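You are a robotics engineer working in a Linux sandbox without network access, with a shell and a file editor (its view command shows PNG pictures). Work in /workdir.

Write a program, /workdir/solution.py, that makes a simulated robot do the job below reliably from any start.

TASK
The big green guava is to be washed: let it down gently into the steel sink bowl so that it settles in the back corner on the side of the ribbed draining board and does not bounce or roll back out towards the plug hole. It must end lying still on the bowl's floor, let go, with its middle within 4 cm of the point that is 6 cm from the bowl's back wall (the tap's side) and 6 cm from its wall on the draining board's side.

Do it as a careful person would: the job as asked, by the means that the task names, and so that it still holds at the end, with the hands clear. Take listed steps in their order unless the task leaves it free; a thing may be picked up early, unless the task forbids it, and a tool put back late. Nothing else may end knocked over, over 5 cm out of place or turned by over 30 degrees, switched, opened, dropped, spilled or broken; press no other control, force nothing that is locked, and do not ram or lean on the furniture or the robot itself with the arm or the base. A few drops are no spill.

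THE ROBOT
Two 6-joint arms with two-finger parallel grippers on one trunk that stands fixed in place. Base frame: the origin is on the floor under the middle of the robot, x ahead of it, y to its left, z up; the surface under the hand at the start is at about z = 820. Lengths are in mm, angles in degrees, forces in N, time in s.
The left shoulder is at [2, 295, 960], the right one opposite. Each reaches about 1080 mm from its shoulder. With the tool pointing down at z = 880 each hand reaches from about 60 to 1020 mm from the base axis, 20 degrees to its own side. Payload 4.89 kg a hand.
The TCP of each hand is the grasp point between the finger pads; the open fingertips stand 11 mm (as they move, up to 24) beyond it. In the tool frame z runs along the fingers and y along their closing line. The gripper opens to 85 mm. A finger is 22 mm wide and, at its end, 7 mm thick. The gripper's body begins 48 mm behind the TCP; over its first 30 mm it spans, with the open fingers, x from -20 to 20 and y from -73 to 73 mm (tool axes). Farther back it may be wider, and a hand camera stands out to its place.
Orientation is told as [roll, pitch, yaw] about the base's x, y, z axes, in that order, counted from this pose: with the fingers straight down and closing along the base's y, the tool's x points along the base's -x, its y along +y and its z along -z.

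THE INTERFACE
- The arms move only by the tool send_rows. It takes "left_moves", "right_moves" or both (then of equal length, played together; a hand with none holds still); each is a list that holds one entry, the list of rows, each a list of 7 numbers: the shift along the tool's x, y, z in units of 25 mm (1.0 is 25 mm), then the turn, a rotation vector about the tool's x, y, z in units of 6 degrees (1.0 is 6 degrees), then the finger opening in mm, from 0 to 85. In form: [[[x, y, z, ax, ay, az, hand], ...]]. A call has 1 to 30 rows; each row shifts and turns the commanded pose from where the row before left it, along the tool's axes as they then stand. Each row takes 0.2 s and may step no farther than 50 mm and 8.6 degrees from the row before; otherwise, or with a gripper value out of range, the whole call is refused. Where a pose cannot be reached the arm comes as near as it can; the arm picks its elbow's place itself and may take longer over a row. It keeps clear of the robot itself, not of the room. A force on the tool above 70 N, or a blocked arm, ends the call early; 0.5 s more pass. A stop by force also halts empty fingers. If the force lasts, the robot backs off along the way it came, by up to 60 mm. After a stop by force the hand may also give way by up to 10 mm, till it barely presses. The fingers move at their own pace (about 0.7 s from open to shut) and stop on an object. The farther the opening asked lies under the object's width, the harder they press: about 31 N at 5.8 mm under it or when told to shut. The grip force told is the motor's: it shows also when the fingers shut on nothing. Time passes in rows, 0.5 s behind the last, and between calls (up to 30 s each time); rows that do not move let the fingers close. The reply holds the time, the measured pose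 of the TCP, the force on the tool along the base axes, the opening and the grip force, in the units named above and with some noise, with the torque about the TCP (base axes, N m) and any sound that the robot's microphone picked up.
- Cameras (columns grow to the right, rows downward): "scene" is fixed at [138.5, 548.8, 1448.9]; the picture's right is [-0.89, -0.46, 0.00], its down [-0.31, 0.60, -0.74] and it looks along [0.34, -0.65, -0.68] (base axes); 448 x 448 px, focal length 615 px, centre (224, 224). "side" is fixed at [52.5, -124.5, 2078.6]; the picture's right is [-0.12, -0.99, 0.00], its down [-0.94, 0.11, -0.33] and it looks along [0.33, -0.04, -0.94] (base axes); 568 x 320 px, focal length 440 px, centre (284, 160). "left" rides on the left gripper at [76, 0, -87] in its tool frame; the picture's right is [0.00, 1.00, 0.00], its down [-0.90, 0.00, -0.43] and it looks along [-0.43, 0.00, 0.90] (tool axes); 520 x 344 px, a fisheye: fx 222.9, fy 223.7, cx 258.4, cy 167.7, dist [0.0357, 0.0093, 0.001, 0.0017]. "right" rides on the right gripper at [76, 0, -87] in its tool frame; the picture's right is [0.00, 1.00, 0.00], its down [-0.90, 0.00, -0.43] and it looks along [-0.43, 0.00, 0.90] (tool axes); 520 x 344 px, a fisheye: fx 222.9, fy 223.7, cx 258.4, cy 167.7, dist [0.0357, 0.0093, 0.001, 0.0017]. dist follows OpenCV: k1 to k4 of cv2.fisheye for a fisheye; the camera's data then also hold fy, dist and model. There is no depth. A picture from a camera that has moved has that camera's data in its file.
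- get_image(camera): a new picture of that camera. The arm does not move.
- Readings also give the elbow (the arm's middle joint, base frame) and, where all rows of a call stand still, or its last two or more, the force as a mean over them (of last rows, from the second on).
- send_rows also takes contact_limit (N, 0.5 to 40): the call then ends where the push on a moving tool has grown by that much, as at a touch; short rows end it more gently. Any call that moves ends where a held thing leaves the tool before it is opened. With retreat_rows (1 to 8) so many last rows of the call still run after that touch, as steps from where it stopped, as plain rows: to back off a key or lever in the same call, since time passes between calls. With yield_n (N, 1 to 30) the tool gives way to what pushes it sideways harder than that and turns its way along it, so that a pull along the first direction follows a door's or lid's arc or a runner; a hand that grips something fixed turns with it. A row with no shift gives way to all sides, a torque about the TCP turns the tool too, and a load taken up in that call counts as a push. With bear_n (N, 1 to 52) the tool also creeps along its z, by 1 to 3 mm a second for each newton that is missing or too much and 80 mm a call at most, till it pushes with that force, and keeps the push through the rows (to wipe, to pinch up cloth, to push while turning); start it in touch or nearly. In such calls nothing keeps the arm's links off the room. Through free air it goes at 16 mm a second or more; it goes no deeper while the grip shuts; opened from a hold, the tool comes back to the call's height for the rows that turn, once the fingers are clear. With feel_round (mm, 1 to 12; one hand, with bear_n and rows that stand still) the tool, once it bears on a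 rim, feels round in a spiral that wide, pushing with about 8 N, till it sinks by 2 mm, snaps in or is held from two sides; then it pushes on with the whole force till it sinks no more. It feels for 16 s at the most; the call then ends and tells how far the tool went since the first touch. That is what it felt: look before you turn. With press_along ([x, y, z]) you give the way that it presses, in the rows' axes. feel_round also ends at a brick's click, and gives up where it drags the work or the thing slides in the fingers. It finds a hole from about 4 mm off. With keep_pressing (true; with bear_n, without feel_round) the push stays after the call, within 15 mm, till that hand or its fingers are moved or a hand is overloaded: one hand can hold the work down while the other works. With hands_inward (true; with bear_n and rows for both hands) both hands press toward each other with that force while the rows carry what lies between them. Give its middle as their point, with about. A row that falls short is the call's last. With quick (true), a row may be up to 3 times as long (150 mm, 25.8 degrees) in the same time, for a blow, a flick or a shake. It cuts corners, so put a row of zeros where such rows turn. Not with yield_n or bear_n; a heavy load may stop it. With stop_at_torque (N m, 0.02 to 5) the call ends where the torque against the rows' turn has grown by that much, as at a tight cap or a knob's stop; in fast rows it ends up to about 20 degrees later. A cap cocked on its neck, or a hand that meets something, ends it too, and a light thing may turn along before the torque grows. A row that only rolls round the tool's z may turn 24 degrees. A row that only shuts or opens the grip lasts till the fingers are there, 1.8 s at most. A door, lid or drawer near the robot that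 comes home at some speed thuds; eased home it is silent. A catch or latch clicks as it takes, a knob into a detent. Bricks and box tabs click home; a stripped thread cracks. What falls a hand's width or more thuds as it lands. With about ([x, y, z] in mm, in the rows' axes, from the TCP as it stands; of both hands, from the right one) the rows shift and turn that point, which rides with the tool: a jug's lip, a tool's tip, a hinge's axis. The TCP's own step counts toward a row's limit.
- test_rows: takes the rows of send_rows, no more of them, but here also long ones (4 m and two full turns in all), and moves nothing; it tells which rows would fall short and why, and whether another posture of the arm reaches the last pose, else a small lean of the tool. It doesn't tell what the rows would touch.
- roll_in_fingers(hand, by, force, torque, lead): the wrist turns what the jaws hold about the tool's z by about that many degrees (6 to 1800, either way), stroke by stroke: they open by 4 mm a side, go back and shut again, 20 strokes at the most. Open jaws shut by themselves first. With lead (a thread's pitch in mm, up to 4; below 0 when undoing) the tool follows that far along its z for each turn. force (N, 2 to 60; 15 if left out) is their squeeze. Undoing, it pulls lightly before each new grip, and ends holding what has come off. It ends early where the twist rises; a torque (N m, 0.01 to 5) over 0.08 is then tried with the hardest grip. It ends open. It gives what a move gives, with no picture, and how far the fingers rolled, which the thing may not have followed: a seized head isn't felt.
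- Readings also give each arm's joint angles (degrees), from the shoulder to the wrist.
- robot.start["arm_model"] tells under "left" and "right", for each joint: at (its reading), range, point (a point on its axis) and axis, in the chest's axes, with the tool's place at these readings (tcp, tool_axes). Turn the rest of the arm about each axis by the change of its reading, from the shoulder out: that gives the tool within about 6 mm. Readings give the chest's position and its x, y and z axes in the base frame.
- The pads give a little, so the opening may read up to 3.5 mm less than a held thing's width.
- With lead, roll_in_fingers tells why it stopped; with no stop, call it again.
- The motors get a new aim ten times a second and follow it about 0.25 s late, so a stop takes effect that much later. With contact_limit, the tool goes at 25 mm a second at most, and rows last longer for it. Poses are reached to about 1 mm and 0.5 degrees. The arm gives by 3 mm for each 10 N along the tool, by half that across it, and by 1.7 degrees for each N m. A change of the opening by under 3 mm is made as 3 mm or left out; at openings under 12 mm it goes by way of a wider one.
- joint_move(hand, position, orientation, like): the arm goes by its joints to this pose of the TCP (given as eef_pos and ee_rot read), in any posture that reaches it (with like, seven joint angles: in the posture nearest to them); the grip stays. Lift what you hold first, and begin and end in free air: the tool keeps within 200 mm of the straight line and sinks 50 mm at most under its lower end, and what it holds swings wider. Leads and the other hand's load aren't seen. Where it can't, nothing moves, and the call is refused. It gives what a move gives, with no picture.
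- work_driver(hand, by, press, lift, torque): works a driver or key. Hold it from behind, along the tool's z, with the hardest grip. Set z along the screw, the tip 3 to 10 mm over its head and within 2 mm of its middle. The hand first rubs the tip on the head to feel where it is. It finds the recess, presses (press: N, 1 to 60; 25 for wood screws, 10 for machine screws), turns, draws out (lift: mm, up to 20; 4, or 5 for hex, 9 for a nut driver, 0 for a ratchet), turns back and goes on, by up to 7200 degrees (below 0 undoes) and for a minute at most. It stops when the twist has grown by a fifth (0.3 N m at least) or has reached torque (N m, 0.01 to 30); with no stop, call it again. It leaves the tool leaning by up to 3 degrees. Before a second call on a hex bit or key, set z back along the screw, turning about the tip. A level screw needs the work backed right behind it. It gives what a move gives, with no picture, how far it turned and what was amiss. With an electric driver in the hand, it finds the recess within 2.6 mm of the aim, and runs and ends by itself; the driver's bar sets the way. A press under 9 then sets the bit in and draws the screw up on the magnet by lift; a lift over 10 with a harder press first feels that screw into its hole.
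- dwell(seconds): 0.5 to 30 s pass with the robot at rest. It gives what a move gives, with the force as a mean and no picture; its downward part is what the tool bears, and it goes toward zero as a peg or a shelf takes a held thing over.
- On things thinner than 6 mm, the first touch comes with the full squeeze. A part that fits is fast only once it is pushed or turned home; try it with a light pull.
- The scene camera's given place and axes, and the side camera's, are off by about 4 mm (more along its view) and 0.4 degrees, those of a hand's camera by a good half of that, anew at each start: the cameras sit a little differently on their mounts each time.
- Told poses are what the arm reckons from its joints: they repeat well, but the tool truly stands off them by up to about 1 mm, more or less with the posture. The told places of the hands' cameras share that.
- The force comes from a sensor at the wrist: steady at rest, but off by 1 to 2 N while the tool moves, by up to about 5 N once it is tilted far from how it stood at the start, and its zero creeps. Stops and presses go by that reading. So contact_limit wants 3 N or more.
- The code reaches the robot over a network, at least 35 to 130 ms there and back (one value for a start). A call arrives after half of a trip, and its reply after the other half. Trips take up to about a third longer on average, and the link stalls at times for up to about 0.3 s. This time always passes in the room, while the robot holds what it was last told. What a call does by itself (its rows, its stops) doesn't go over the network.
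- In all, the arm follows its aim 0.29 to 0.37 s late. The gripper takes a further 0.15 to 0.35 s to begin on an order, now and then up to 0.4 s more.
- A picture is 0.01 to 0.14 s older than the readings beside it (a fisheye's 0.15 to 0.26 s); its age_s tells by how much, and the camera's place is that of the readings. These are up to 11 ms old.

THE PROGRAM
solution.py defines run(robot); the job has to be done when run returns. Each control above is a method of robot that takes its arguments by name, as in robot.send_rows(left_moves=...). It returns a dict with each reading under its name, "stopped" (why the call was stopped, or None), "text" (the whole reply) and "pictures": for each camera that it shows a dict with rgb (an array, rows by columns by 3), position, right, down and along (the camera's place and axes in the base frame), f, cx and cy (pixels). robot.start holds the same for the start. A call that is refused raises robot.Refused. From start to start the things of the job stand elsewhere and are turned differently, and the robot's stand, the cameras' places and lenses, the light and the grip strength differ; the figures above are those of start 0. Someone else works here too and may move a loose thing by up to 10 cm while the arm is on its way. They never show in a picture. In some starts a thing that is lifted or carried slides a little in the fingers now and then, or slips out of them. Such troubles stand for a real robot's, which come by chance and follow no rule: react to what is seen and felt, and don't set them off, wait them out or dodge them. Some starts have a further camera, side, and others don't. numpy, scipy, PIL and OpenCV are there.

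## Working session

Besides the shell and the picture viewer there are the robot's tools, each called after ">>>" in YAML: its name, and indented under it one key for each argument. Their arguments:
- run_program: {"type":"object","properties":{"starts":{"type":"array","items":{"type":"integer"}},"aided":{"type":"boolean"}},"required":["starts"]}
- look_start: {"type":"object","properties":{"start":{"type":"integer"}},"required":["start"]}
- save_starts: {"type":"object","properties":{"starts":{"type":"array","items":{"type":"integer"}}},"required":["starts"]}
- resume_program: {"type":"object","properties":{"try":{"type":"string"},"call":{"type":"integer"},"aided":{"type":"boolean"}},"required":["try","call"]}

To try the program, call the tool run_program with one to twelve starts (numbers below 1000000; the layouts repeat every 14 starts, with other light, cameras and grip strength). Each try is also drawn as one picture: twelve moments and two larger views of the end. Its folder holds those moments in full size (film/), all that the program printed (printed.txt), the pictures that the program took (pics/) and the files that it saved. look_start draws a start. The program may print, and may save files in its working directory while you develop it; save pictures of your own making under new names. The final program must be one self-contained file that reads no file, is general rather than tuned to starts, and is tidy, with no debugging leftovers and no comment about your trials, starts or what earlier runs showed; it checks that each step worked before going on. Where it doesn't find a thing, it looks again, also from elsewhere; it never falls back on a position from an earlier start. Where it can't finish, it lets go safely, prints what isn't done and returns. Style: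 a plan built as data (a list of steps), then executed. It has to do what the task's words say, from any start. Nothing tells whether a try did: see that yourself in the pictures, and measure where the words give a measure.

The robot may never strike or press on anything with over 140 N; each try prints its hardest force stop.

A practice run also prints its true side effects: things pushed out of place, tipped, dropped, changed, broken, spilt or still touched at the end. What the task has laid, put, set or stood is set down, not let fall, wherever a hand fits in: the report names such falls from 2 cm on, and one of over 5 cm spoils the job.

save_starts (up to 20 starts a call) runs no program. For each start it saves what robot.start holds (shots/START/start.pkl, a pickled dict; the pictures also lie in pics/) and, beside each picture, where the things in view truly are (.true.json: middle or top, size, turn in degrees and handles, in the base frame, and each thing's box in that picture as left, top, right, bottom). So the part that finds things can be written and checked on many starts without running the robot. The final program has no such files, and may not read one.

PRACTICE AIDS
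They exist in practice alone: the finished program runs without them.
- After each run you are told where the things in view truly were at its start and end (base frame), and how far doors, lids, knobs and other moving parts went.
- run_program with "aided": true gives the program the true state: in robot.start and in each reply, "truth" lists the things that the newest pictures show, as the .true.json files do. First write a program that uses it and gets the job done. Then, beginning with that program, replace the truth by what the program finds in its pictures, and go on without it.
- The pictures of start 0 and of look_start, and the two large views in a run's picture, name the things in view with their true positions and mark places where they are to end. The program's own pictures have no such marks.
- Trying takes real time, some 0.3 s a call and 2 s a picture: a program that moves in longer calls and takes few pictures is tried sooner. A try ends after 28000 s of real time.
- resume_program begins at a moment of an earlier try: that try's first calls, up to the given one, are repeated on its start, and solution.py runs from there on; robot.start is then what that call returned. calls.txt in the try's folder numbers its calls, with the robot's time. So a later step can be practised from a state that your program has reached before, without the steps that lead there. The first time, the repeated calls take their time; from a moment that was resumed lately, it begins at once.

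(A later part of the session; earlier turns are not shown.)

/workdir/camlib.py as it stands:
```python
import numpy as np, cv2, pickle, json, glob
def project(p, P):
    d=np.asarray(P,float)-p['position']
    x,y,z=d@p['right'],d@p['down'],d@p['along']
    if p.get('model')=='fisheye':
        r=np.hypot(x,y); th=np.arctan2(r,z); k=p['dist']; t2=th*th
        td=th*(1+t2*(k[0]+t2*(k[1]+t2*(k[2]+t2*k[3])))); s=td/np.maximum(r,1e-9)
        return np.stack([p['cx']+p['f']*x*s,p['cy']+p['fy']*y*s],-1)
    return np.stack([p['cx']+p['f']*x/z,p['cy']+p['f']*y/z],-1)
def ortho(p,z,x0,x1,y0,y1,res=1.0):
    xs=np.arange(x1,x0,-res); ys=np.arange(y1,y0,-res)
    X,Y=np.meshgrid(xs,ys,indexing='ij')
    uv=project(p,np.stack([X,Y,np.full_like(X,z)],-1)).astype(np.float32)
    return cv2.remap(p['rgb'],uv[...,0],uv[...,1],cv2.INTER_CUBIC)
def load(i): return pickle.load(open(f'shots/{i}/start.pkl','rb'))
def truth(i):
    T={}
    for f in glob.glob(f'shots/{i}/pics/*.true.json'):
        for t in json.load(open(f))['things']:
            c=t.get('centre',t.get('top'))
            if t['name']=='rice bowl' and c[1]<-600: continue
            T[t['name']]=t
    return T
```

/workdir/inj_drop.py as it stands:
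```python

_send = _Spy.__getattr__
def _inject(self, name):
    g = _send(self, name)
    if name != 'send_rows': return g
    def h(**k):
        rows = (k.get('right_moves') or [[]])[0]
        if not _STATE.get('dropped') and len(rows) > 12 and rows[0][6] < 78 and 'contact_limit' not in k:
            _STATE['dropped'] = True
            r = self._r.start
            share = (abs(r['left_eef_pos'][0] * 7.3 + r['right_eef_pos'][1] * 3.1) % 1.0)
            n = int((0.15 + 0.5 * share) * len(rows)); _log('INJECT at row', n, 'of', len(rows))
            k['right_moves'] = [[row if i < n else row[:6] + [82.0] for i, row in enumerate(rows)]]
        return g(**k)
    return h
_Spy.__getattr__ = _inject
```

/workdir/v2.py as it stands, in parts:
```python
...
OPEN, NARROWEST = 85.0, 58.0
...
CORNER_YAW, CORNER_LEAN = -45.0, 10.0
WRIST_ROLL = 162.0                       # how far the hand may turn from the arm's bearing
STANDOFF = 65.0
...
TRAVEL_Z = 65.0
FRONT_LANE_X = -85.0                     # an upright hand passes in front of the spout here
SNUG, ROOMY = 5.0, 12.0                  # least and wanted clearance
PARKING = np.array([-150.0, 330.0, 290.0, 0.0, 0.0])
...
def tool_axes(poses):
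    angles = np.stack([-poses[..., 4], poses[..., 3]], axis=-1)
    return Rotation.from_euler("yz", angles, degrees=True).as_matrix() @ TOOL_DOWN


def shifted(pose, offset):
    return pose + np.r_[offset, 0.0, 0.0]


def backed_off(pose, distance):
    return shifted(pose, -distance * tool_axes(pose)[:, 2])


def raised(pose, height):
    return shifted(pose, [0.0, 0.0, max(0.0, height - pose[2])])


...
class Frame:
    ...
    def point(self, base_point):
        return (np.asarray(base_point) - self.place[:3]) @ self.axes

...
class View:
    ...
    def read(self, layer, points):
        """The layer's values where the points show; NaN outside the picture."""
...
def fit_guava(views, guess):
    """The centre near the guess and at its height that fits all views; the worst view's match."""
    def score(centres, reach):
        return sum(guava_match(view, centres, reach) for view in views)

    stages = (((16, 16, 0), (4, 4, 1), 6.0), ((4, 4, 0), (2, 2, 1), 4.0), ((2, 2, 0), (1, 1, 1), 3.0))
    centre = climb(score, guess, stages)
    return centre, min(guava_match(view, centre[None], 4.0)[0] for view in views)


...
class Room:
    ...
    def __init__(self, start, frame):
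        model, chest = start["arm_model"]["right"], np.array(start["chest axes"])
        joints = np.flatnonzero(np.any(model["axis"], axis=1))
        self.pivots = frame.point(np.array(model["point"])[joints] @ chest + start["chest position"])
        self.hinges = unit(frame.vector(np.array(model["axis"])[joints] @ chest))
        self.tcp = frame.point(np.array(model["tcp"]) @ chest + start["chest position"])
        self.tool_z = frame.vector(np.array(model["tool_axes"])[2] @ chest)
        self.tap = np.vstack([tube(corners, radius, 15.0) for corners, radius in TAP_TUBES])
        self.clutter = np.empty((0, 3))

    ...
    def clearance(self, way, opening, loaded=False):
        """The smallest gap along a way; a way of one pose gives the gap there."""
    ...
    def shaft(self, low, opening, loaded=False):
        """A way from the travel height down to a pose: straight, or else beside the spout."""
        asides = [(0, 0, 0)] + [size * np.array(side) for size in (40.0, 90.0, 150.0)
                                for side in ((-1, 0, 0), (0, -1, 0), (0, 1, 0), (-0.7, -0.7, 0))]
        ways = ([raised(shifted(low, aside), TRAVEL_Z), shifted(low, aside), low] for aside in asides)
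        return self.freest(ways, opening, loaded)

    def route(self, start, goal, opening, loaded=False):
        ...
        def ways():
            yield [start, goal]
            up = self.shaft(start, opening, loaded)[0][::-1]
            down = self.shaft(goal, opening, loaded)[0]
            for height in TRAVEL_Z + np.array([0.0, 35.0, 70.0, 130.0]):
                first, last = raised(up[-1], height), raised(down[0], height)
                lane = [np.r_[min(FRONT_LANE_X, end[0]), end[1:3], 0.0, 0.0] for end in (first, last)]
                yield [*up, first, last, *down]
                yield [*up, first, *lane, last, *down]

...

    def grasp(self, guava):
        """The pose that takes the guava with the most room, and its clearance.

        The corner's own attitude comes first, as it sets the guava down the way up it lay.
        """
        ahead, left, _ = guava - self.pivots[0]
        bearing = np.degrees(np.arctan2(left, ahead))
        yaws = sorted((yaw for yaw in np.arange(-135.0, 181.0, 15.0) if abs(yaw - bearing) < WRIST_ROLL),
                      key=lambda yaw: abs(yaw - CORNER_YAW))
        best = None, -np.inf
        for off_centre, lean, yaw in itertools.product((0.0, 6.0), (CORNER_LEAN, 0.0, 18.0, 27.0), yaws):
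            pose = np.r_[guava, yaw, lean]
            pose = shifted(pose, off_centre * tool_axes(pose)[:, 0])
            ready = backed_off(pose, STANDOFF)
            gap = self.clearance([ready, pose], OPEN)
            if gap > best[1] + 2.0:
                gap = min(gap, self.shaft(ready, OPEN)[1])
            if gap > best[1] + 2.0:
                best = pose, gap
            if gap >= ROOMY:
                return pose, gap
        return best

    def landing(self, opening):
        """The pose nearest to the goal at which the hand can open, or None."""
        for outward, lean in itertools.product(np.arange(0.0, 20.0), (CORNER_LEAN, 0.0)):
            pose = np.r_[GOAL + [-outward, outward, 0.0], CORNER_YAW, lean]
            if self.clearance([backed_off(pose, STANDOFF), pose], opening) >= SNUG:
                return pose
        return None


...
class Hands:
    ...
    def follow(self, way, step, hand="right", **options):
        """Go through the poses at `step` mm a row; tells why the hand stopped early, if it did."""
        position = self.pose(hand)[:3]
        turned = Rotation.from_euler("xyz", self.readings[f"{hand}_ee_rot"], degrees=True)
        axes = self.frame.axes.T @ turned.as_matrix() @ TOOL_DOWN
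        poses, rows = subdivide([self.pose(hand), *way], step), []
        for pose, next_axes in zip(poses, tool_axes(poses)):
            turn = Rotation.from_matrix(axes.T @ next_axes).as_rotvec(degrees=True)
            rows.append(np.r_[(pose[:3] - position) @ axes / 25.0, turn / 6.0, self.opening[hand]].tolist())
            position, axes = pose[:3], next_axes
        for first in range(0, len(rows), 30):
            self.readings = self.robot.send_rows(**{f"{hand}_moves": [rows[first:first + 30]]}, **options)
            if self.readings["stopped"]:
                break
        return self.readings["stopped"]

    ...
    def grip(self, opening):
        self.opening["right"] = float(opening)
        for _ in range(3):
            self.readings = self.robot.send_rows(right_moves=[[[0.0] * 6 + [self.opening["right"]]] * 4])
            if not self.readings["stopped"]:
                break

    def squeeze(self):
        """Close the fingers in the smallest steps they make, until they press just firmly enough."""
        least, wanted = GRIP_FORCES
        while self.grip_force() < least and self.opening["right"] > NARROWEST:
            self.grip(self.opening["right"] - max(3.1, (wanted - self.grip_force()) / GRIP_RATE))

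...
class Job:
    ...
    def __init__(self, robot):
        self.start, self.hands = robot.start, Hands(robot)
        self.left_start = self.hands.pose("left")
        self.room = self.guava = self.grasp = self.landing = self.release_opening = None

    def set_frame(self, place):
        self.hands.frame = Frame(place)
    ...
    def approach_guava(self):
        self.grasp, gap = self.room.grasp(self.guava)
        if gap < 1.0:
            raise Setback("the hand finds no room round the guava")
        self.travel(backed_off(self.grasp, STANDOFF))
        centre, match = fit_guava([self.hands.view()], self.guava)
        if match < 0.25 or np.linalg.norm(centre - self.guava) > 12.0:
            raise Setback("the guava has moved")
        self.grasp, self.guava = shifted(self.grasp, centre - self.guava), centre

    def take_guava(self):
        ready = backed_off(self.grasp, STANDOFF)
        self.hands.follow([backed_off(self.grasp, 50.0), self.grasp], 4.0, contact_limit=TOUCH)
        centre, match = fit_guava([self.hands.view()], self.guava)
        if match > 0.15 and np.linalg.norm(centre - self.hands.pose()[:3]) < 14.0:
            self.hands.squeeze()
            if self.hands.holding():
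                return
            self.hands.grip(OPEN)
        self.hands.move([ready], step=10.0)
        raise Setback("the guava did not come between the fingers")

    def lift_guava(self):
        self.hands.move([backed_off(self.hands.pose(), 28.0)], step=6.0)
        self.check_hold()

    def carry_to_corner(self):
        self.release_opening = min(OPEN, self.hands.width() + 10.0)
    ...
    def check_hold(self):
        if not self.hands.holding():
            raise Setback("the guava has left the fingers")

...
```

```bash
cd /workdir; cut -c1-250 runs/010_start33/log.txt | sed -n 25,100p; cat runs/010_start33/calls.txt | head -60 | cut -c1-150
```

```text
      grasp ([   8. -333.   31.  -60.   10.], 15.50) 0.0s
      route (list[2], 44.25) 0.0s
14 send_ R 11 cmd 85.0 t 23.0 [   3.2 -321.8   93.1] [0.3, -9.8, -59.8] F [-0.3, 0.4, -0.2] w 85.2 0.0 [   9. -332.   31.] 
15 image right None true [   9. -332.   31.]
      fit_guava ([  10. -333.   31.], 0.77) 0.0s
16 send_ R 18 cmd 85.0 t 27.4 [  11.5 -332.9   28.3] [-0.2, -10.2, -59.6] F [-0.3, -0.1, -0.7] w 85.2 0.0 [   9. -332.   31.] 
17 image right None true [   9. -332.   31.]
      fit_guava ([  10. -334.   31.], 0.54) 0.0s
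18 send_ R 4 cmd 79.6 t 29.2 [  11.3 -333.    28.5] [-0.3, -10.2, -59.6] F [-0.6, -0.4, 0.2] w 80.4 0.4 [  10. -332.   31.] 
19 send_ R 4 cmd 74.3 t 31.1 [  11.7 -332.8   28.9] [-0.3, -10.2, -59.6] F [0.0, 0.1, 0.9] w 75.6 5.0 [  11. -331.   31.] 
20 send_ R 4 cmd 71.0 t 33.5 [  11.7 -333.1   29.3] [-0.2, -10.2, -59.6] F [-0.8, 0.0, 2.3] w 74.1 12.3 [  11. -332.   31.] 
21 send_ R 5 cmd 71.0 t 35.2 [   9.3 -329.1   55.8] [-0.3, -10.2, -59.6] F [0.3, 0.1, -2.8] w 74.1 10.6 [   8. -328.   57.] 
      landing [ 114. -144. -135.  -45.    0.] 0.1s
      route (list[8], 12.84) 0.0s
INJECT at row 4 of 25
22 send_ R 25 cmd 82.0 t 41.0 [ 115.3 -143.4  -71.8] [0.2, 0.2, -45.1] F [0.2, -0.5, 0.0] w 82.5 0.1 [  97. -244.   33.] 
>> Could not carry it to the corner: the guava has left the fingers.
23 send_ R 4 cmd 85.0 t 42.5 [ 115.4 -143.4  -72. ] [0.2, 0.2, -45.1] F [0.4, -0.1, -0.2] w 85.2 0.0 [  97. -244.   33.] 
      route (list[2], 10.28) 0.3s
24 send_ R 14 cmd 85.0 t 46.2 [ -50.6 -130.1  216. ] [-0.1, -0.5, 0.3] F [1.0, -0.7, 0.2] w 85.2 0.0 [  97. -244.   33.] 
25 image right None true [  97. -244.   33.]
      find_guava [  96. -243.   31.] 0.0s
      route (list[2], 66.44) 0.0s
26 send_ R 7 cmd 85.0 t 48.5 [  96.8 -213.4  220.9] [0.2, 0.3, 0.2] F [0.1, -0.1, 0.1] w 85.2 0.0 [  97. -244.   33.] 
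27 image right None true [  97. -244.   33.]
      route (list[2], 130.33) 0.0s
28 send_ R 3 cmd 85.0 t 49.9 [  97.  -272.2  223.1] [-0.2, -0.1, 0.2] F [0.0, 0.1, -0.1] w 85.2 0.0 [  97. -244.   33.] 
29 image right None true [  97. -244.   33.]
      route (list[2], 173.31) 0.0s
30 send_ R 3 cmd 85.0 t 51.3 [  42.  -272.6  221.2] [0.2, 0.0, -0.3] F [0.9, -0.3, -0.2] w 85.2 0.0 [  97. -244.   33.] 
31 image right None true [  97. -244.   33.]
      find_guava [  96. -244.   31.] 0.0s
      fit_guava ([  96. -244.   31.], 0.81) 0.0s
      find_clutter array(28, 3) 0.7s
      grasp ([  96. -244.   31.  -45.   10.], 16.82) 0.0s
      route (list[2], 80.83) 0.0s
32 send_ R 8 cmd 85.0 t 54.4 [  88.  -235.8   92.6] [-0.3, -10.2, -44.5] F [-0.1, -0.1, -0.4] w 85.2 0.1 [  97. -244.   33.] 
33 image right None true [  97. -244.   33.]
      fit_guava ([  97. -245.   31.], 0.87) 0.0s
34 send_ R 18 cmd 85.0 t 57.6 [  94.5 -241.8   56.7] [0.2, -10.0, -45.0] F [-0.4, 0.0, -0.4] w 85.2 0.7 [  97. -245.   33.] stopped in row 12 (right hand): the force on the tool changed by as much as was asked; the
35 image right None true [  97. -245.   33.]
      fit_guava ([  97. -246.   31.], 0.87) 0.0s
36 send_ R 4 cmd 85.0 t 59.2 [  90.3 -236.6   93. ] [-0.2, -9.8, -44.9] F [-0.5, -0.4, -0.8] w 85.2 0.0 [  97. -245.   33.] 
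>> Could not take the guava: the guava did not come between the fingers.
      route (list[2], 67.54) 0.0s
37 send_ R 9 cmd 85.0 t 61.7 [ -50.4 -130.5  215.6] [-0.2, -0.3, 0.1] F [0.9, -0.1, -0.7] w 85.2 0.1 [  97. -245.   33.] 
38 image right None true [  97. -245.   33.]
      find_guava [  96. -243.   31.] 0.0s
      route (list[2], 66.48) 0.0s
39 send_ R 7 cmd 85.0 t 63.9 [  96.7 -212.6  221.3] [0.3, 0.0, 0.1] F [0.1, 0.0, -0.6] w 85.2 0.1 [  97. -245.   33.] 
40 image right None true [  97. -245.   33.]
      route (list[2], 127.69) 0.0s
41 send_ R 3 cmd 85.0 t 65.3 [  97.5 -272.4  222.8] [0.2, 0.3, 0.1] F [0.1, -0.4, -0.3] w 85.2 0.2 [  97. -245.   33.] 
42 image right None true [  97. -245.   33.]
      route (list[2], 173.39) 0.0s
43 send_ R 3 cmd 85.0 t 66.7 [  42.3 -272.6  220.6] [-0.2, -0.3, 0.1] F [0.7, -0.4, -0.1] w 85.2 0.0 [  97. -245.   33.] 
44 image right None true [  97. -245.   33.]
      find_guava [  96. -244.   31.] 0.0s
      fit_guava ([  96. -245.   31.], 0.82) 0.0s
      find_clutter array(37, 3) 0.6s
      grasp ([  96. -245.   31.  -45.   10.], 16.82) 0.0s
      route (list[2], 80.83) 0.0s
45 send_ R 8 cmd 85.0 t 69.8 [  88.7 -236.5   92.7] [-0.4, -9.9, -44.9] F [-0.5, -0.4, -0.5] w 85.2 0.0 [  97. -245.   33.] 
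46 image right None true [  97. -245.   33.]
      fit_guava ([  97. -246.   31.], 0.87) 0.0s
47 send_ R 18 cmd 85.0 t 73.1 [  94.5 -242.5   55.9] [0.1, -10.1, -44.8] F [-0.1, -0.5, -0.2] w 85.2 0.3 [  97. -245.   33.] stopped in row 13 (right hand): the force on the tool changed by as much as was asked; the
48 image right None true [  97. -245.   33.]
      fit_guava ([  98. -246.   31.], 0.87) 0.0s
49 send_ R 4 cmd 85.0 t 74.7 [  89.5 -237.8   92. ] [0.2, -10.1, -44.9] F [0.0, -0.2, -0.8] w 85.2 0.0 [  97. -245.   33.] 
>> Could not take the guava: the guava did not come between the fingers.
      route (list[2], 67.80) 0.0s
50 send_ R 9 cmd 85.0 t 77.2 [ -48.8 -130.5  217.7] [0.2, 0.2, 0.0] F [0.4, -0.3, -0.2] w 85.2 0.0 [  97. -245.   33.] 
51 image right None true [  97. -245.   33.]
      find_guava [  96. -243.   31.] 0.0s
      route (list[2], 65.87) 0.0s
52 send_ R 7 cmd 85.0 t 79.4 [  97.4 -212.2  222.6] [-0.2, 0.2, 0.1] F [0.5, -0.2, 0.1] w 85.2 0.0 [  97. -245.   33.] 
1 1.5 s send_rows
2 1.6 s get_image
3 7.7 s send_rows
4 11.7 s send_rows
5 11.8 s get_image
6 14.2 s send_rows
7 14.3 s get_image
8 16.6 s send_rows
9 16.7 s get_image
10 18.0 s send_rows
11 18.1 s get_image
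12 19.4 s send_rows
13 19.5 s get_image
14 23.0 s send_rows
15 23.1 s get_image
16 27.4 s send_rows
17 27.5 s get_image
18 29.2 s send_rows
19 31.1 s send_rows
20 33.5 s send_rows
21 35.2 s send_rows
22 41.0 s send_rows
23 42.5 s send_rows
24 46.2 s send_rows
25 46.4 s get_image
26 48.5 s send_rows
27 48.6 s get_image
28 49.9 s send_rows
29 50.0 s get_image
30 51.3 s send_rows
31 51.4 s get_image
32 54.4 s send_rows
33 54.5 s get_image
34 57.6 s send_rows
35 57.7 s get_image
36 59.2 s send_rows
37 61.7 s send_rows
38 61.8 s get_image
39 63.9 s send_rows
40 64.0 s get_image
41 65.3 s send_rows
42 65.4 s get_image
43 66.7 s send_rows
44 66.8 s get_image
45 69.8 s send_rows
46 69.9 s get_image
47 73.1 s send_rows
48 73.2 s get_image
49 74.7 s send_rows
50 77.2 s send_rows
51 77.3 s get_image
52 79.4 s send_rows
53 79.5 s get_image
54 80.8 s send_rows
55 80.9 s get_image
56 82.2 s send_rows
57 82.3 s get_image
58 85.2 s send_rows
59 85.3 s get_image
60 88.2 s send_rows
```

```bash
cd /workdir; cp v2.py v2_before_blocked.py; python3 - <<'EOF'
s = open('v2.py').read()
old = s[s.index("    def grasp(self, guava):"):s.index("    def landing(self, opening):")]
new = '''    def grasp(self, guava, failed_yaws):
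        """The pose that takes the guava with the most room, and its clearance.

        The corner's own attitude comes first, as it sets the guava down the way up it lay.
        The guava is not quite round, so a closing line that has failed is the last resort.
        """
        ahead, left, _ = guava - self.pivots[0]
        bearing = np.degrees(np.arctan2(left, ahead))
        yaws = [yaw for yaw in np.arange(-135.0, 181.0, 15.0) if abs(yaw - bearing) < WRIST_ROLL]
        yaws.sort(key=lambda yaw: abs(yaw - CORNER_YAW))
        best = None, -np.inf
        for off_centre, lean, yaw in itertools.product((0, 6), (CORNER_LEAN, 0, 18, 27), yaws):
            pose = np.r_[guava, yaw, lean]
            pose = shifted(pose, off_centre * tool_axes(pose)[:, 0])
            ready = backed_off(pose, STANDOFF)
            gap = self.clearance([ready, pose], OPEN)
            if any(abs((yaw - failed + 90.0) % 180.0 - 90.0) < 40.0 for failed in failed_yaws):
                gap = min(gap, LEAST_GAP)
            if gap > best[1] + 1.0:
                gap = min(gap, self.shaft(ready, OPEN)[1])
            if gap > best[1] + 1.0:
                best = pose, gap
            if gap >= ROOMY:
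                return pose, gap
        return best

'''
s = s.replace(old, new)
open('v2.py','w').write(s)
EOF
cat t5.py; awk 'length>100{print FILENAME": "FNR": "length}' v2.py
```

```text
import time, v2 as S
from camlib import *
for i in (2,8):
    s=load(i); T=truth(i); c=np.r_[T['sink bowl inside']['top'][:2],822,0]; F=S.Frame(c); R=S.Room(s,F); print(c)
    for x in (135,100,65,28,-20,-70,-105,-135):
        out=[]
        for y in (165,135,100,50,0,-50,-100,-135,-165):
            t=time.time(); G,gap=R.grasp(np.array([x,y,S.ON_FLOOR_Z])); out.append(f'{gap:3.0f}({G[3]:4.0f},{G[4]:3.0f})')
        print(f'{x:4d}',*out,flush=True)
v2.py: 245: 102
v2.py: 306: 101
v2.py: 380: 102
v2.py: 391: 102
v2.py: 463: 108
v2.py: 466: 106
v2.py: 481: 105
v2.py: 486: 101
```

```bash
cd /workdir; python3 - <<'EOF'
s = open('v2.py').read()
s = s.replace("gap > best[1] + 1.0:\n                gap = min(gap, self.shaft(ready, OPEN)[1])\n            if gap > best[1] + 1.0:", "gap > best[1] + 2.0:\n                gap = min(gap, self.shaft(ready, OPEN)[1])\n            if gap > best[1] + 2.0:")
s = s.replace("def grasp(self, guava, failed_yaws):", "def grasp(self, guava, tried_yaws):")
s = s.replace("(yaw - failed + 90.0) % 180.0 - 90.0) < 40.0 for failed in failed_yaws)", "(yaw - tried + 90.0) % 180.0 - 90.0) < 40.0 for tried in tried_yaws)")
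s = s.replace("gap = min(gap, LEAST_GAP)", "gap = min(gap, TIGHT)")
s = s.replace("SNUG, ROOMY = 5.0, 12.0                  # least and wanted clearance", "TIGHT, SNUG, ROOMY = 1.0, 5.0, 12.0      # clearances: least by touch, least in travel, wanted")
s = s.replace("self.grasp, gap = self.room.grasp(self.guava)\n        if gap < 1.0:", "self.grasp, gap = self.room.grasp(self.guava, self.tried_yaws)\n        if gap < TIGHT:")
s = s.replace("        self.room = self.guava = self.grasp = self.landing = self.release_opening = None\n", "        self.room = self.guava = self.grasp = self.landing = self.release_opening = None\n        self.tried_yaws = []\n")
s = s.replace("    def take_guava(self):\n        ready =", "    def take_guava(self):\n        self.tried_yaws.append(self.grasp[3])\n        ready =")
s = s.replace("28.0)], step=6.0)\n        self.check_hold()\n", "28.0)], step=6.0)\n        self.check_hold()\n        self.tried_yaws.clear()\n")
open('v2.py','w').write(s)
EOF
diff v2_before_blocked.py v2.py; sed -i 's/S.ON_FLOOR_Z\]))/S.ON_FLOOR_Z]),[])/' t5.py; time python3 t5.py
```

```text
52c52
< SNUG, ROOMY = 5.0, 12.0                  # least and wanted clearance
---
> TIGHT, SNUG, ROOMY = 1.0, 5.0, 12.0      # clearances: least by touch, least in travel, wanted
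397c397
<     def grasp(self, guava):
---
>     def grasp(self, guava, tried_yaws):
400a401
>         The guava is not quite round, so a closing line that has failed is the last resort.
404,405c405,406
<         yaws = sorted((yaw for yaw in np.arange(-135.0, 181.0, 15.0) if abs(yaw - bearing) < WRIST_ROLL),
<                       key=lambda yaw: abs(yaw - CORNER_YAW))
---
>         yaws = [yaw for yaw in np.arange(-135.0, 181.0, 15.0) if abs(yaw - bearing) < WRIST_ROLL]
>         yaws.sort(key=lambda yaw: abs(yaw - CORNER_YAW))
407c408
<         for off_centre, lean, yaw in itertools.product((0.0, 6.0), (CORNER_LEAN, 0.0, 18.0, 27.0), yaws):
---
>         for off_centre, lean, yaw in itertools.product((0, 6), (CORNER_LEAN, 0, 18, 27), yaws):
411a413,414
>             if any(abs((yaw - tried + 90.0) % 180.0 - 90.0) < 40.0 for tried in tried_yaws):
>                 gap = min(gap, TIGHT)
506a510
>         self.tried_yaws = []
575,576c579,580
<         self.grasp, gap = self.room.grasp(self.guava)
<         if gap < 1.0:
---
>         self.grasp, gap = self.room.grasp(self.guava, self.tried_yaws)
>         if gap < TIGHT:
584a589
>         self.tried_yaws.append(self.grasp[3])
598a604
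>         self.tried_yaws.clear()
[510.  21. 822.   0.]
 135  -1(  45, 27)   6(  30, 18)  19(   0, 27)  13( -15, 27)  13( -15, 27)   7(  15, 10)  10( -15, 10)   8( -30, 10)  -4( -45, 18)
 100   8(  60, 18)  13(  30, 27)  16(  15, 18)  13( -15, 18)  19( -30, 27)  13(  60, 10)  13( -15, 10)  19( -45, 10)   7( -75, 10)
  65   8(  60, 18)  18(  45, 18)  20(  15, 18)  20( -15, 18)  16( -45, 18)  13(  60, 10)  13( -15, 10)  19( -45, 10)  12( -90, 10)
  28  13(  75, 27)  16(  45, 18)  17(  30, 10)  21( -15, 10)  20( -45, 18)  13( -15, 10)  14( -45, 10)  19( -45, 10)  12( -90, 10)
 -20  14(  75, 18)  19(  45, 10)  16( -15, 10)  16( -45, 10)  20( -45, 10)  21( -45, 10)  21( -45, 10)  19( -45, 10)  12( -90, 10)
 -70  12(  90, 10)  15(  45, 10)  15( -45, 10)  15( -45, 10)  15( -45, 10)  15( -45, 10)  15( -45, 10)  15( -45, 10)  12( -90, 10)
-105   8( 120, 10)  15( 135, 10)  19( 135, 10)  19( 135, 10)  19( 135, 10)  19( 135, 10)  15( 135, 10)  14(-120, 27)   8(-120, 10)
-135  -1( 135, 27)   8( 150, 10)  12( 180, 10)  12( 180, 10)  12( 180, 10)  12( 180, 10)  12( 180, 10)  -1( 180, 10) -14(-120, 27)
[560. 121. 822.   0.]
 135  -1(  45, 27)   6(  30, 18)  18(   0, 27)  13( -15, 27)  13( -15, 27)   7(  15, 10)  12( -15, 10)   8( -30, 10)  -4( -45, 18)
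 100   8(  60, 18)  13(  30, 27)  13(  15, 18)  18( -15, 27)  19( -30, 27)  19( -45, 27)  14( -15, 10)  19( -45, 10)   7( -75, 10)
  65   8(  60, 18)  12(  45, 18)  20(  15, 18)  19( -15, 18)  20( -30, 18)  14(  75, 10)  14( -15, 10)  19( -45, 10)  12( -90, 10)
  28  12(  75, 18)  20(  45, 18)  16(  45, 10)  20( -15, 10)  20( -45, 18)  13( -15, 10)  14( -45, 10)  19( -45, 10)  12( -90, 10)
 -20  14(  75, 18)  13(  45, 10)  20(   0, 10)  14( -45, 10)  20( -45, 10)  21( -45, 10)  21( -45, 10)  19( -45, 10)  12( -90, 10)
 -70  14(  75, 18)  15(  45, 10)  15( -45, 10)  15( -45, 10)  15( -45, 10)  15( -45, 10)  15( -45, 10)  15( -45, 10)  12( -90, 10)
-105   8( 120, 10)  14( 135, 10)  19( 135, 10)  19( 135, 10)  19( 135, 10)  19( 135, 10)  15( 135, 10)   5( -60,  0)   4(-105, 27)
-135  -1( 135, 27)   8( 150, 10)  12( 180, 10)  12( 180, 10)  12( 180, 10)  12( 180, 10)  12( 180, 10)  -1( 180, 10) -26(-105, 27)
real	1m1.369s
user	0m58.620s
sys	0m1.999s
```

```bash
cd /workdir; python3 - <<'EOF'
s = open('v2.py').read()
def rep(a,b):
    global s
    assert s.count(a)==1, a
    s = s.replace(a,b)
rep("""    stages = (((16, 16, 0), (4, 4, 1), 6.0), ((4, 4, 0), (2, 2, 1), 4.0), ((2, 2, 0), (1, 1, 1), 3.0))
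""","""    stages = (((16, 16, 0), (4, 4, 1), 6.0),
              ((4, 4, 0), (2, 2, 1), 4.0),
              ((2, 2, 0), (1, 1, 1), 3.0))
""")
rep("""        self.pivots = frame.point(np.array(model["point"])[joints] @ chest + start["chest position"])
""","""        origin = np.array(start["chest position"])
        self.pivots = frame.point(np.array(model["point"])[joints] @ chest + origin)
""")
rep("""@ chest + start["chest position"])""", """@ chest + origin)""")
rep("""        ways = ([raised(shifted(low, aside), TRAVEL_Z), shifted(low, aside), low] for aside in asides)
""","""        feet = [shifted(low, aside) for aside in asides]
        ways = ([raised(foot, TRAVEL_Z), foot, low] for foot in feet)
""")
rep("""                lane = [np.r_[min(FRONT_LANE_X, end[0]), end[1:3], 0.0, 0.0] for end in (first, last)]
""","""                lane = [np.r_[min(FRONT_LANE_X, end[0]), end[1:3], 0, 0] for end in (first, last)]
""")
rep("""            rows.append(np.r_[(pose[:3] - position) @ axes / 25.0, turn / 6.0, self.opening[hand]].tolist())
            position, axes = pose[:3], next_axes
        for first in range(0, len(rows), 30):
            self.readings = self.robot.send_rows(**{f"{hand}_moves": [rows[first:first + 30]]}, **options)
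""","""            shift = (pose[:3] - position) @ axes
            rows.append(np.r_[shift / 25.0, turn / 6.0, self.opening[hand]].tolist())
            position, axes = pose[:3], next_axes
        for first in range(0, len(rows), 30):
            moves = {f"{hand}_moves": [rows[first:first + 30]]}
            self.readings = self.robot.send_rows(**moves, **options)
""")
rep("""        self.opening["right"] = float(opening)
        for _ in range(3):
            self.readings = self.robot.send_rows(right_moves=[[[0.0] * 6 + [self.opening["right"]]] * 4])
""","""        self.opening["right"] = float(opening)
        rows = [[0.0] * 6 + [float(opening)]] * 4
        for _ in range(3):
            self.readings = self.robot.send_rows(right_moves=[rows])
""")
rep('''"""Close the fingers in the smallest steps they make, until they press just firmly enough."""''','''"""Close the fingers in small steps, until they press just firmly enough."""''')
open('v2.py','w').write(s)
EOF
awk 'length>100{print FILENAME": "FNR": "length}' v2.py; python3 -m pyflakes v2.py 2>&1 | head; cat v2.py spy.py inj_drop.py > solution.py
```

```text
python3.13: No module named pyflakes
```

>>> run_program:
  starts: [23,33,19,25]
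  aided: true

```text
start 23: the program ran to its end; ended at 114 s after 66 calls; force stops 0; side effects: guava was dropped, not set down; guava was let fall 18 cm into its place; picture: runs/011_start23/film.png
truly, at the start (base frame, mm): guava middle [494.0, -222.0, 853.0], turned 85.0 degrees; sink bowl inside top [560.0, 71.0, 650.0], turned -90.0 degrees; tap spout middle [717.0, 71.0, 1092.0], turned to 0.0 degrees (shut 0.0, open 60.0); rice bowl middle [520.0, -370.0, 845.0], turned 90.0 degrees; tomato middle [396.0, -359.0, 843.0], turned 90.0 degrees; tap lever middle [795.0, 11.0, 892.0], turned to 0.0 degrees (shut 0.0, open 40.0); plate middle [715.0, -400.0, 830.0], turned 90.0 degrees; plug middle [789.0, 245.0, 836.0], turned -90.0 degrees; sponge middle [370.0, 400.0, 836.0]; dish soap dispenser head middle [637.0, -720.0, 983.0], slid to -0.0 (shut 0.0, open 18.0); dish rack middle [672.0, 478.0, 883.0], turned -180.0 degrees
truly, at the end (base frame, mm): guava middle [673.0, -80.0, 686.0], turned 11.0 degrees; sink bowl inside top [560.0, 71.0, 650.0], turned -90.0 degrees; tap spout middle [717.0, 71.0, 1092.0], turned to 0.0 degrees (shut 0.0, open 60.0); sponge middle [370.0, 400.0, 836.0]; tap lever middle [795.0, 11.0, 892.0], turned to 0.0 degrees (shut 0.0, open 40.0); rice bowl middle [520.0, -370.0, 845.0], turned 90.0 degrees; dish rack middle [672.0, 478.0, 883.0], turned -180.0 degrees; tomato middle [396.0, -359.0, 843.0], turned 90.0 degrees; chilli drawer middle [821.0, 487.0, 1099.0], slid to 0.0 (shut 0.0, open 91.0)
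truly, parts that move: tap spout turns from 0 (shut) to 60 (open) degrees: 0 at the start, 0 to 0 on the way, 0 at the end; tap lever turns from 0 (shut) to 40 (open) degrees: 0 at the start, 0 to 0 on the way, 0 at the end; dish soap dispenser head slides from 0 (shut) to 18 (open) mm: -0 at the start, -0 to -0 on the way, -0 at the end; chilli drawer slides from 0 (shut) to 91 (open) mm: 0 at the start, 0 to 0 on the way, 0 at the end; left sink door turns from 0 (shut) to 100 (open) degrees: 0 at the start, 0 to 0 on the way, 0 at the end
Could not carry it to the corner: the guava has left the fingers.
Could not take the guava: the guava did not come between the fingers.
The guava lies still in the corner, 11 mm from its goal.

start 33: the program ran to its end; ended at 90 s after 50 calls; force stops 0; side effects: none; picture: runs/011_start33/film.png
truly, at the start (base frame, mm): guava middle [569.0, -311.0, 853.0], turned 2.0 degrees; sink bowl inside top [560.0, 21.0, 650.0], turned -90.0 degrees; tap spout middle [717.0, 21.0, 1092.0], turned to 0.0 degrees (shut 0.0, open 60.0); rice bowl middle [520.0, -420.0, 845.0], turned 90.0 degrees; tomato middle [396.0, -409.0, 843.0], turned 90.0 degrees; dish soap dispenser head middle [637.0, -770.0, 983.0], slid to -0.0 (shut 0.0, open 18.0); rice bowl middle [520.0, -770.0, 847.0], turned 90.0 degrees; plate middle [715.0, -450.0, 830.0], turned 90.0 degrees; tap lever middle [795.0, -39.0, 892.0], turned to 0.0 degrees (shut 0.0, open 40.0); dish soap dispenser middle [650.0, -770.0, 885.0], turned -90.0 degrees; plug middle [789.0, 195.0, 836.0], turned -90.0 degrees; sponge middle [370.0, 350.0, 836.0]; dish rack middle [672.0, 428.0, 883.0], turned -180.0 degrees
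truly, at the end (base frame, mm): guava middle [674.0, -116.0, 684.0], turned -7.0 degrees; sink bowl inside top [560.0, 21.0, 650.0], turned -90.0 degrees; tap spout middle [717.0, 21.0, 1092.0], turned to 0.0 degrees (shut 0.0, open 60.0); sponge middle [370.0, 350.0, 836.0]; tap lever middle [795.0, -39.0, 892.0], turned to 0.0 degrees (shut 0.0, open 40.0); rice bowl middle [520.0, -420.0, 845.0], turned 90.0 degrees; dish rack middle [672.0, 428.0, 883.0], turned -180.0 degrees; tomato middle [396.0, -409.0, 843.0], turned 90.0 degrees; chilli drawer middle [821.0, 437.0, 1099.0], slid to 0.0 (shut 0.0, open 91.0)
truly, parts that move: tap spout turns from 0 (shut) to 60 (open) degrees: 0 at the start, 0 to 0 on the way, 0 at the end; dish soap dispenser head slides from 0 (shut) to 18 (open) mm: -0 at the start, -0 to -0 on the way, -0 at the end; tap lever turns from 0 (shut) to 40 (open) degrees: 0 at the start, 0 to 0 on the way, 0 at the end; chilli drawer slides from 0 (shut) to 91 (open) mm: 0 at the start, 0 to 0 on the way, 0 at the end
Could not carry it to the corner: the guava has left the fingers.
The guava lies still in the corner, 24 mm from its goal.

start 19: the program ran to its end; ended at 124 s after 63 calls; force stops 0; side effects: guava was dropped, not set down; guava was let fall 16 cm into its place; picture: runs/011_start19/film.png
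truly, at the start (base frame, mm): guava middle [569.0, -311.0, 853.0], turned 2.0 degrees; sink bowl inside top [560.0, 21.0, 650.0], turned -90.0 degrees; tap spout middle [717.0, 21.0, 1092.0], turned to 0.0 degrees (shut 0.0, open 60.0); tomato middle [396.0, -409.0, 843.0], turned 90.0 degrees; rice bowl middle [520.0, -420.0, 845.0], turned 90.0 degrees; tap lever middle [795.0, -39.0, 892.0], turned to 0.0 degrees (shut 0.0, open 40.0); plug middle [789.0, 195.0, 836.0], turned -90.0 degrees; sponge middle [370.0, 350.0, 836.0]; plate middle [715.0, -450.0, 830.0], turned 90.0 degrees; dish rack middle [672.0, 428.0, 883.0], turned -180.0 degrees; dish soap dispenser head middle [637.0, -770.0, 983.0], slid to -0.0 (shut 0.0, open 18.0); rice bowl middle [520.0, -770.0, 847.0], turned 90.0 degrees; chilli drawer middle [821.0, 437.0, 1099.0], slid to 0.0 (shut 0.0, open 91.0)
truly, at the end (base frame, mm): guava middle [678.0, -130.0, 684.0], turned 71.0 degrees; sink bowl inside top [560.0, 21.0, 650.0], turned -90.0 degrees; tap spout middle [717.0, 21.0, 1092.0], turned to 0.0 degrees (shut 0.0, open 60.0); sponge middle [370.0, 350.0, 836.0]; tap lever middle [795.0, -39.0, 892.0], turned to 0.0 degrees (shut 0.0, open 40.0); rice bowl middle [520.0, -420.0, 845.0], turned 90.0 degrees; dish rack middle [672.0, 428.0, 883.0], turned -180.0 degrees; tomato middle [396.0, -409.0, 843.0], turned 90.0 degrees; chilli drawer middle [821.0, 437.0, 1099.0], slid to 0.0 (shut 0.0, open 91.0)
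truly, parts that move: tap spout turns from 0 (shut) to 60 (open) degrees: 0 at the start, 0 to 0 on the way, 0 at the end; tap lever turns from 0 (shut) to 40 (open) degrees: 0 at the start, 0 to 0 on the way, 0 at the end; dish soap dispenser head slides from 0 (shut) to 18 (open) mm: -0 at the start, -0 to -0 on the way, -0 at the end; chilli drawer slides from 0 (shut) to 91 (open) mm: 0 at the start, 0 to 0 on the way, 0 at the end; left sink door turns from 0 (shut) to 100 (open) degrees: 0 at the start, 0 to 0 on the way, 0 at the end
Could not carry it to the corner: the guava has left the fingers.
Could not take the guava: the guava did not come between the fingers.
The guava lies still in the corner, 9 mm from its goal.

start 25: the program ran to its end; ended at 115 s after 55 calls; force stops 0; side effects: none; picture: runs/011_start25/film.png
truly, at the start (base frame, mm): guava middle [363.0, -270.0, 853.0], turned -180.0 degrees; sink bowl inside top [510.0, 71.0, 650.0], turned -90.0 degrees; dish soap dispenser head middle [587.0, -720.0, 983.0], slid to -0.0 (shut 0.0, open 18.0); tap spout middle [667.0, 71.0, 1092.0], turned to 0.0 degrees (shut 0.0, open 60.0); dish soap dispenser middle [600.0, -720.0, 885.0], turned -90.0 degrees; plate middle [665.0, -400.0, 830.0], turned 90.0 degrees; rice bowl middle [470.0, -370.0, 845.0], turned 90.0 degrees; rice bowl middle [470.0, -720.0, 847.0], turned 90.0 degrees; soup bowl middle [770.0, -730.0, 851.0], turned 90.0 degrees; emergency lamp plug middle [833.0, -790.0, 1020.0], turned -90.0 degrees; tap lever middle [745.0, 11.0, 892.0], turned to 0.0 degrees (shut 0.0, open 40.0); emergency lamp cord middle [819.0, -828.0, 1148.0]; tomato middle [346.0, -359.0, 843.0], turned 90.0 degrees
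truly, at the end (base frame, mm): guava middle [622.0, -75.0, 685.0], turned -112.0 degrees; sink bowl inside top [510.0, 71.0, 650.0], turned -90.0 degrees; tap spout middle [667.0, 71.0, 1092.0], turned to 0.0 degrees (shut 0.0, open 60.0); sponge middle [320.0, 400.0, 836.0]; tap lever middle [745.0, 11.0, 892.0], turned to 0.0 degrees (shut 0.0, open 40.0); rice bowl middle [470.0, -370.0, 845.0], turned 90.0 degrees; dish rack middle [622.0, 478.0, 883.0], turned -180.0 degrees; tomato middle [346.0, -359.0, 843.0], turned 90.0 degrees; chilli drawer middle [771.0, 487.0, 1099.0], slid to 0.0 (shut 0.0, open 91.0)
truly, parts that move: dish soap dispenser head slides from 0 (shut) to 18 (open) mm: -0 at the start, -0 to -0 on the way, -0 at the end; tap spout turns from 0 (shut) to 60 (open) degrees: 0 at the start, 0 to 0 on the way, 0 at the end; tap lever turns from 0 (shut) to 40 (open) degrees: 0 at the start, 0 to 0 on the way, 0 at the end; chilli drawer slides from 0 (shut) to 91 (open) mm: 0 at the start, 0 to 0 on the way, 0 at the end; right sink door turns from 0 (shut) to 100 (open) degrees: 0 at the start, 0 to 0 on the way, 0 at the end; left sink door turns from 0 (shut) to 100 (open) degrees: 0 at the start, 0 to 0 on the way, 0 at the end
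Could not carry it to the corner: the guava has left the fingers.
The guava lies still in the corner, 13 mm from its goal.
```

```bash
cd /workdir; cat v2.py spy.py > solution.py; for s in 23 19; do grep -n "grasp\|>>" runs/011_start$s/log.txt; done
```

```text
25:      grasp ([ -64. -294.   31.  -45.   10.], 16.82) 0.0s
42:>> Could not carry it to the corner: the guava has left the fingers.
59:      grasp ([ -62. -118. -135.  -45.   10.], 20.82) 0.0s
68:>> Could not take the guava: the guava did not come between the fingers.
84:      grasp ([ -63. -118. -135.  -90.   10.], 20.82) 0.0s
114:>> The guava lies still in the corner, 11 mm from its goal.
25:      grasp ([  10. -332.   31.  -60.   10.], 16.72) 0.0s
41:>> Could not carry it to the corner: the guava has left the fingers.
58:      grasp ([ 114.  -51. -135.  -45.   27.], 12.08) 1.8s
67:>> Could not take the guava: the guava did not come between the fingers.
83:      grasp ([ 113.  -53. -135.   45.   10.], 6.79) 2.2s
111:>> The guava lies still in the corner, 9 mm from its goal.
```

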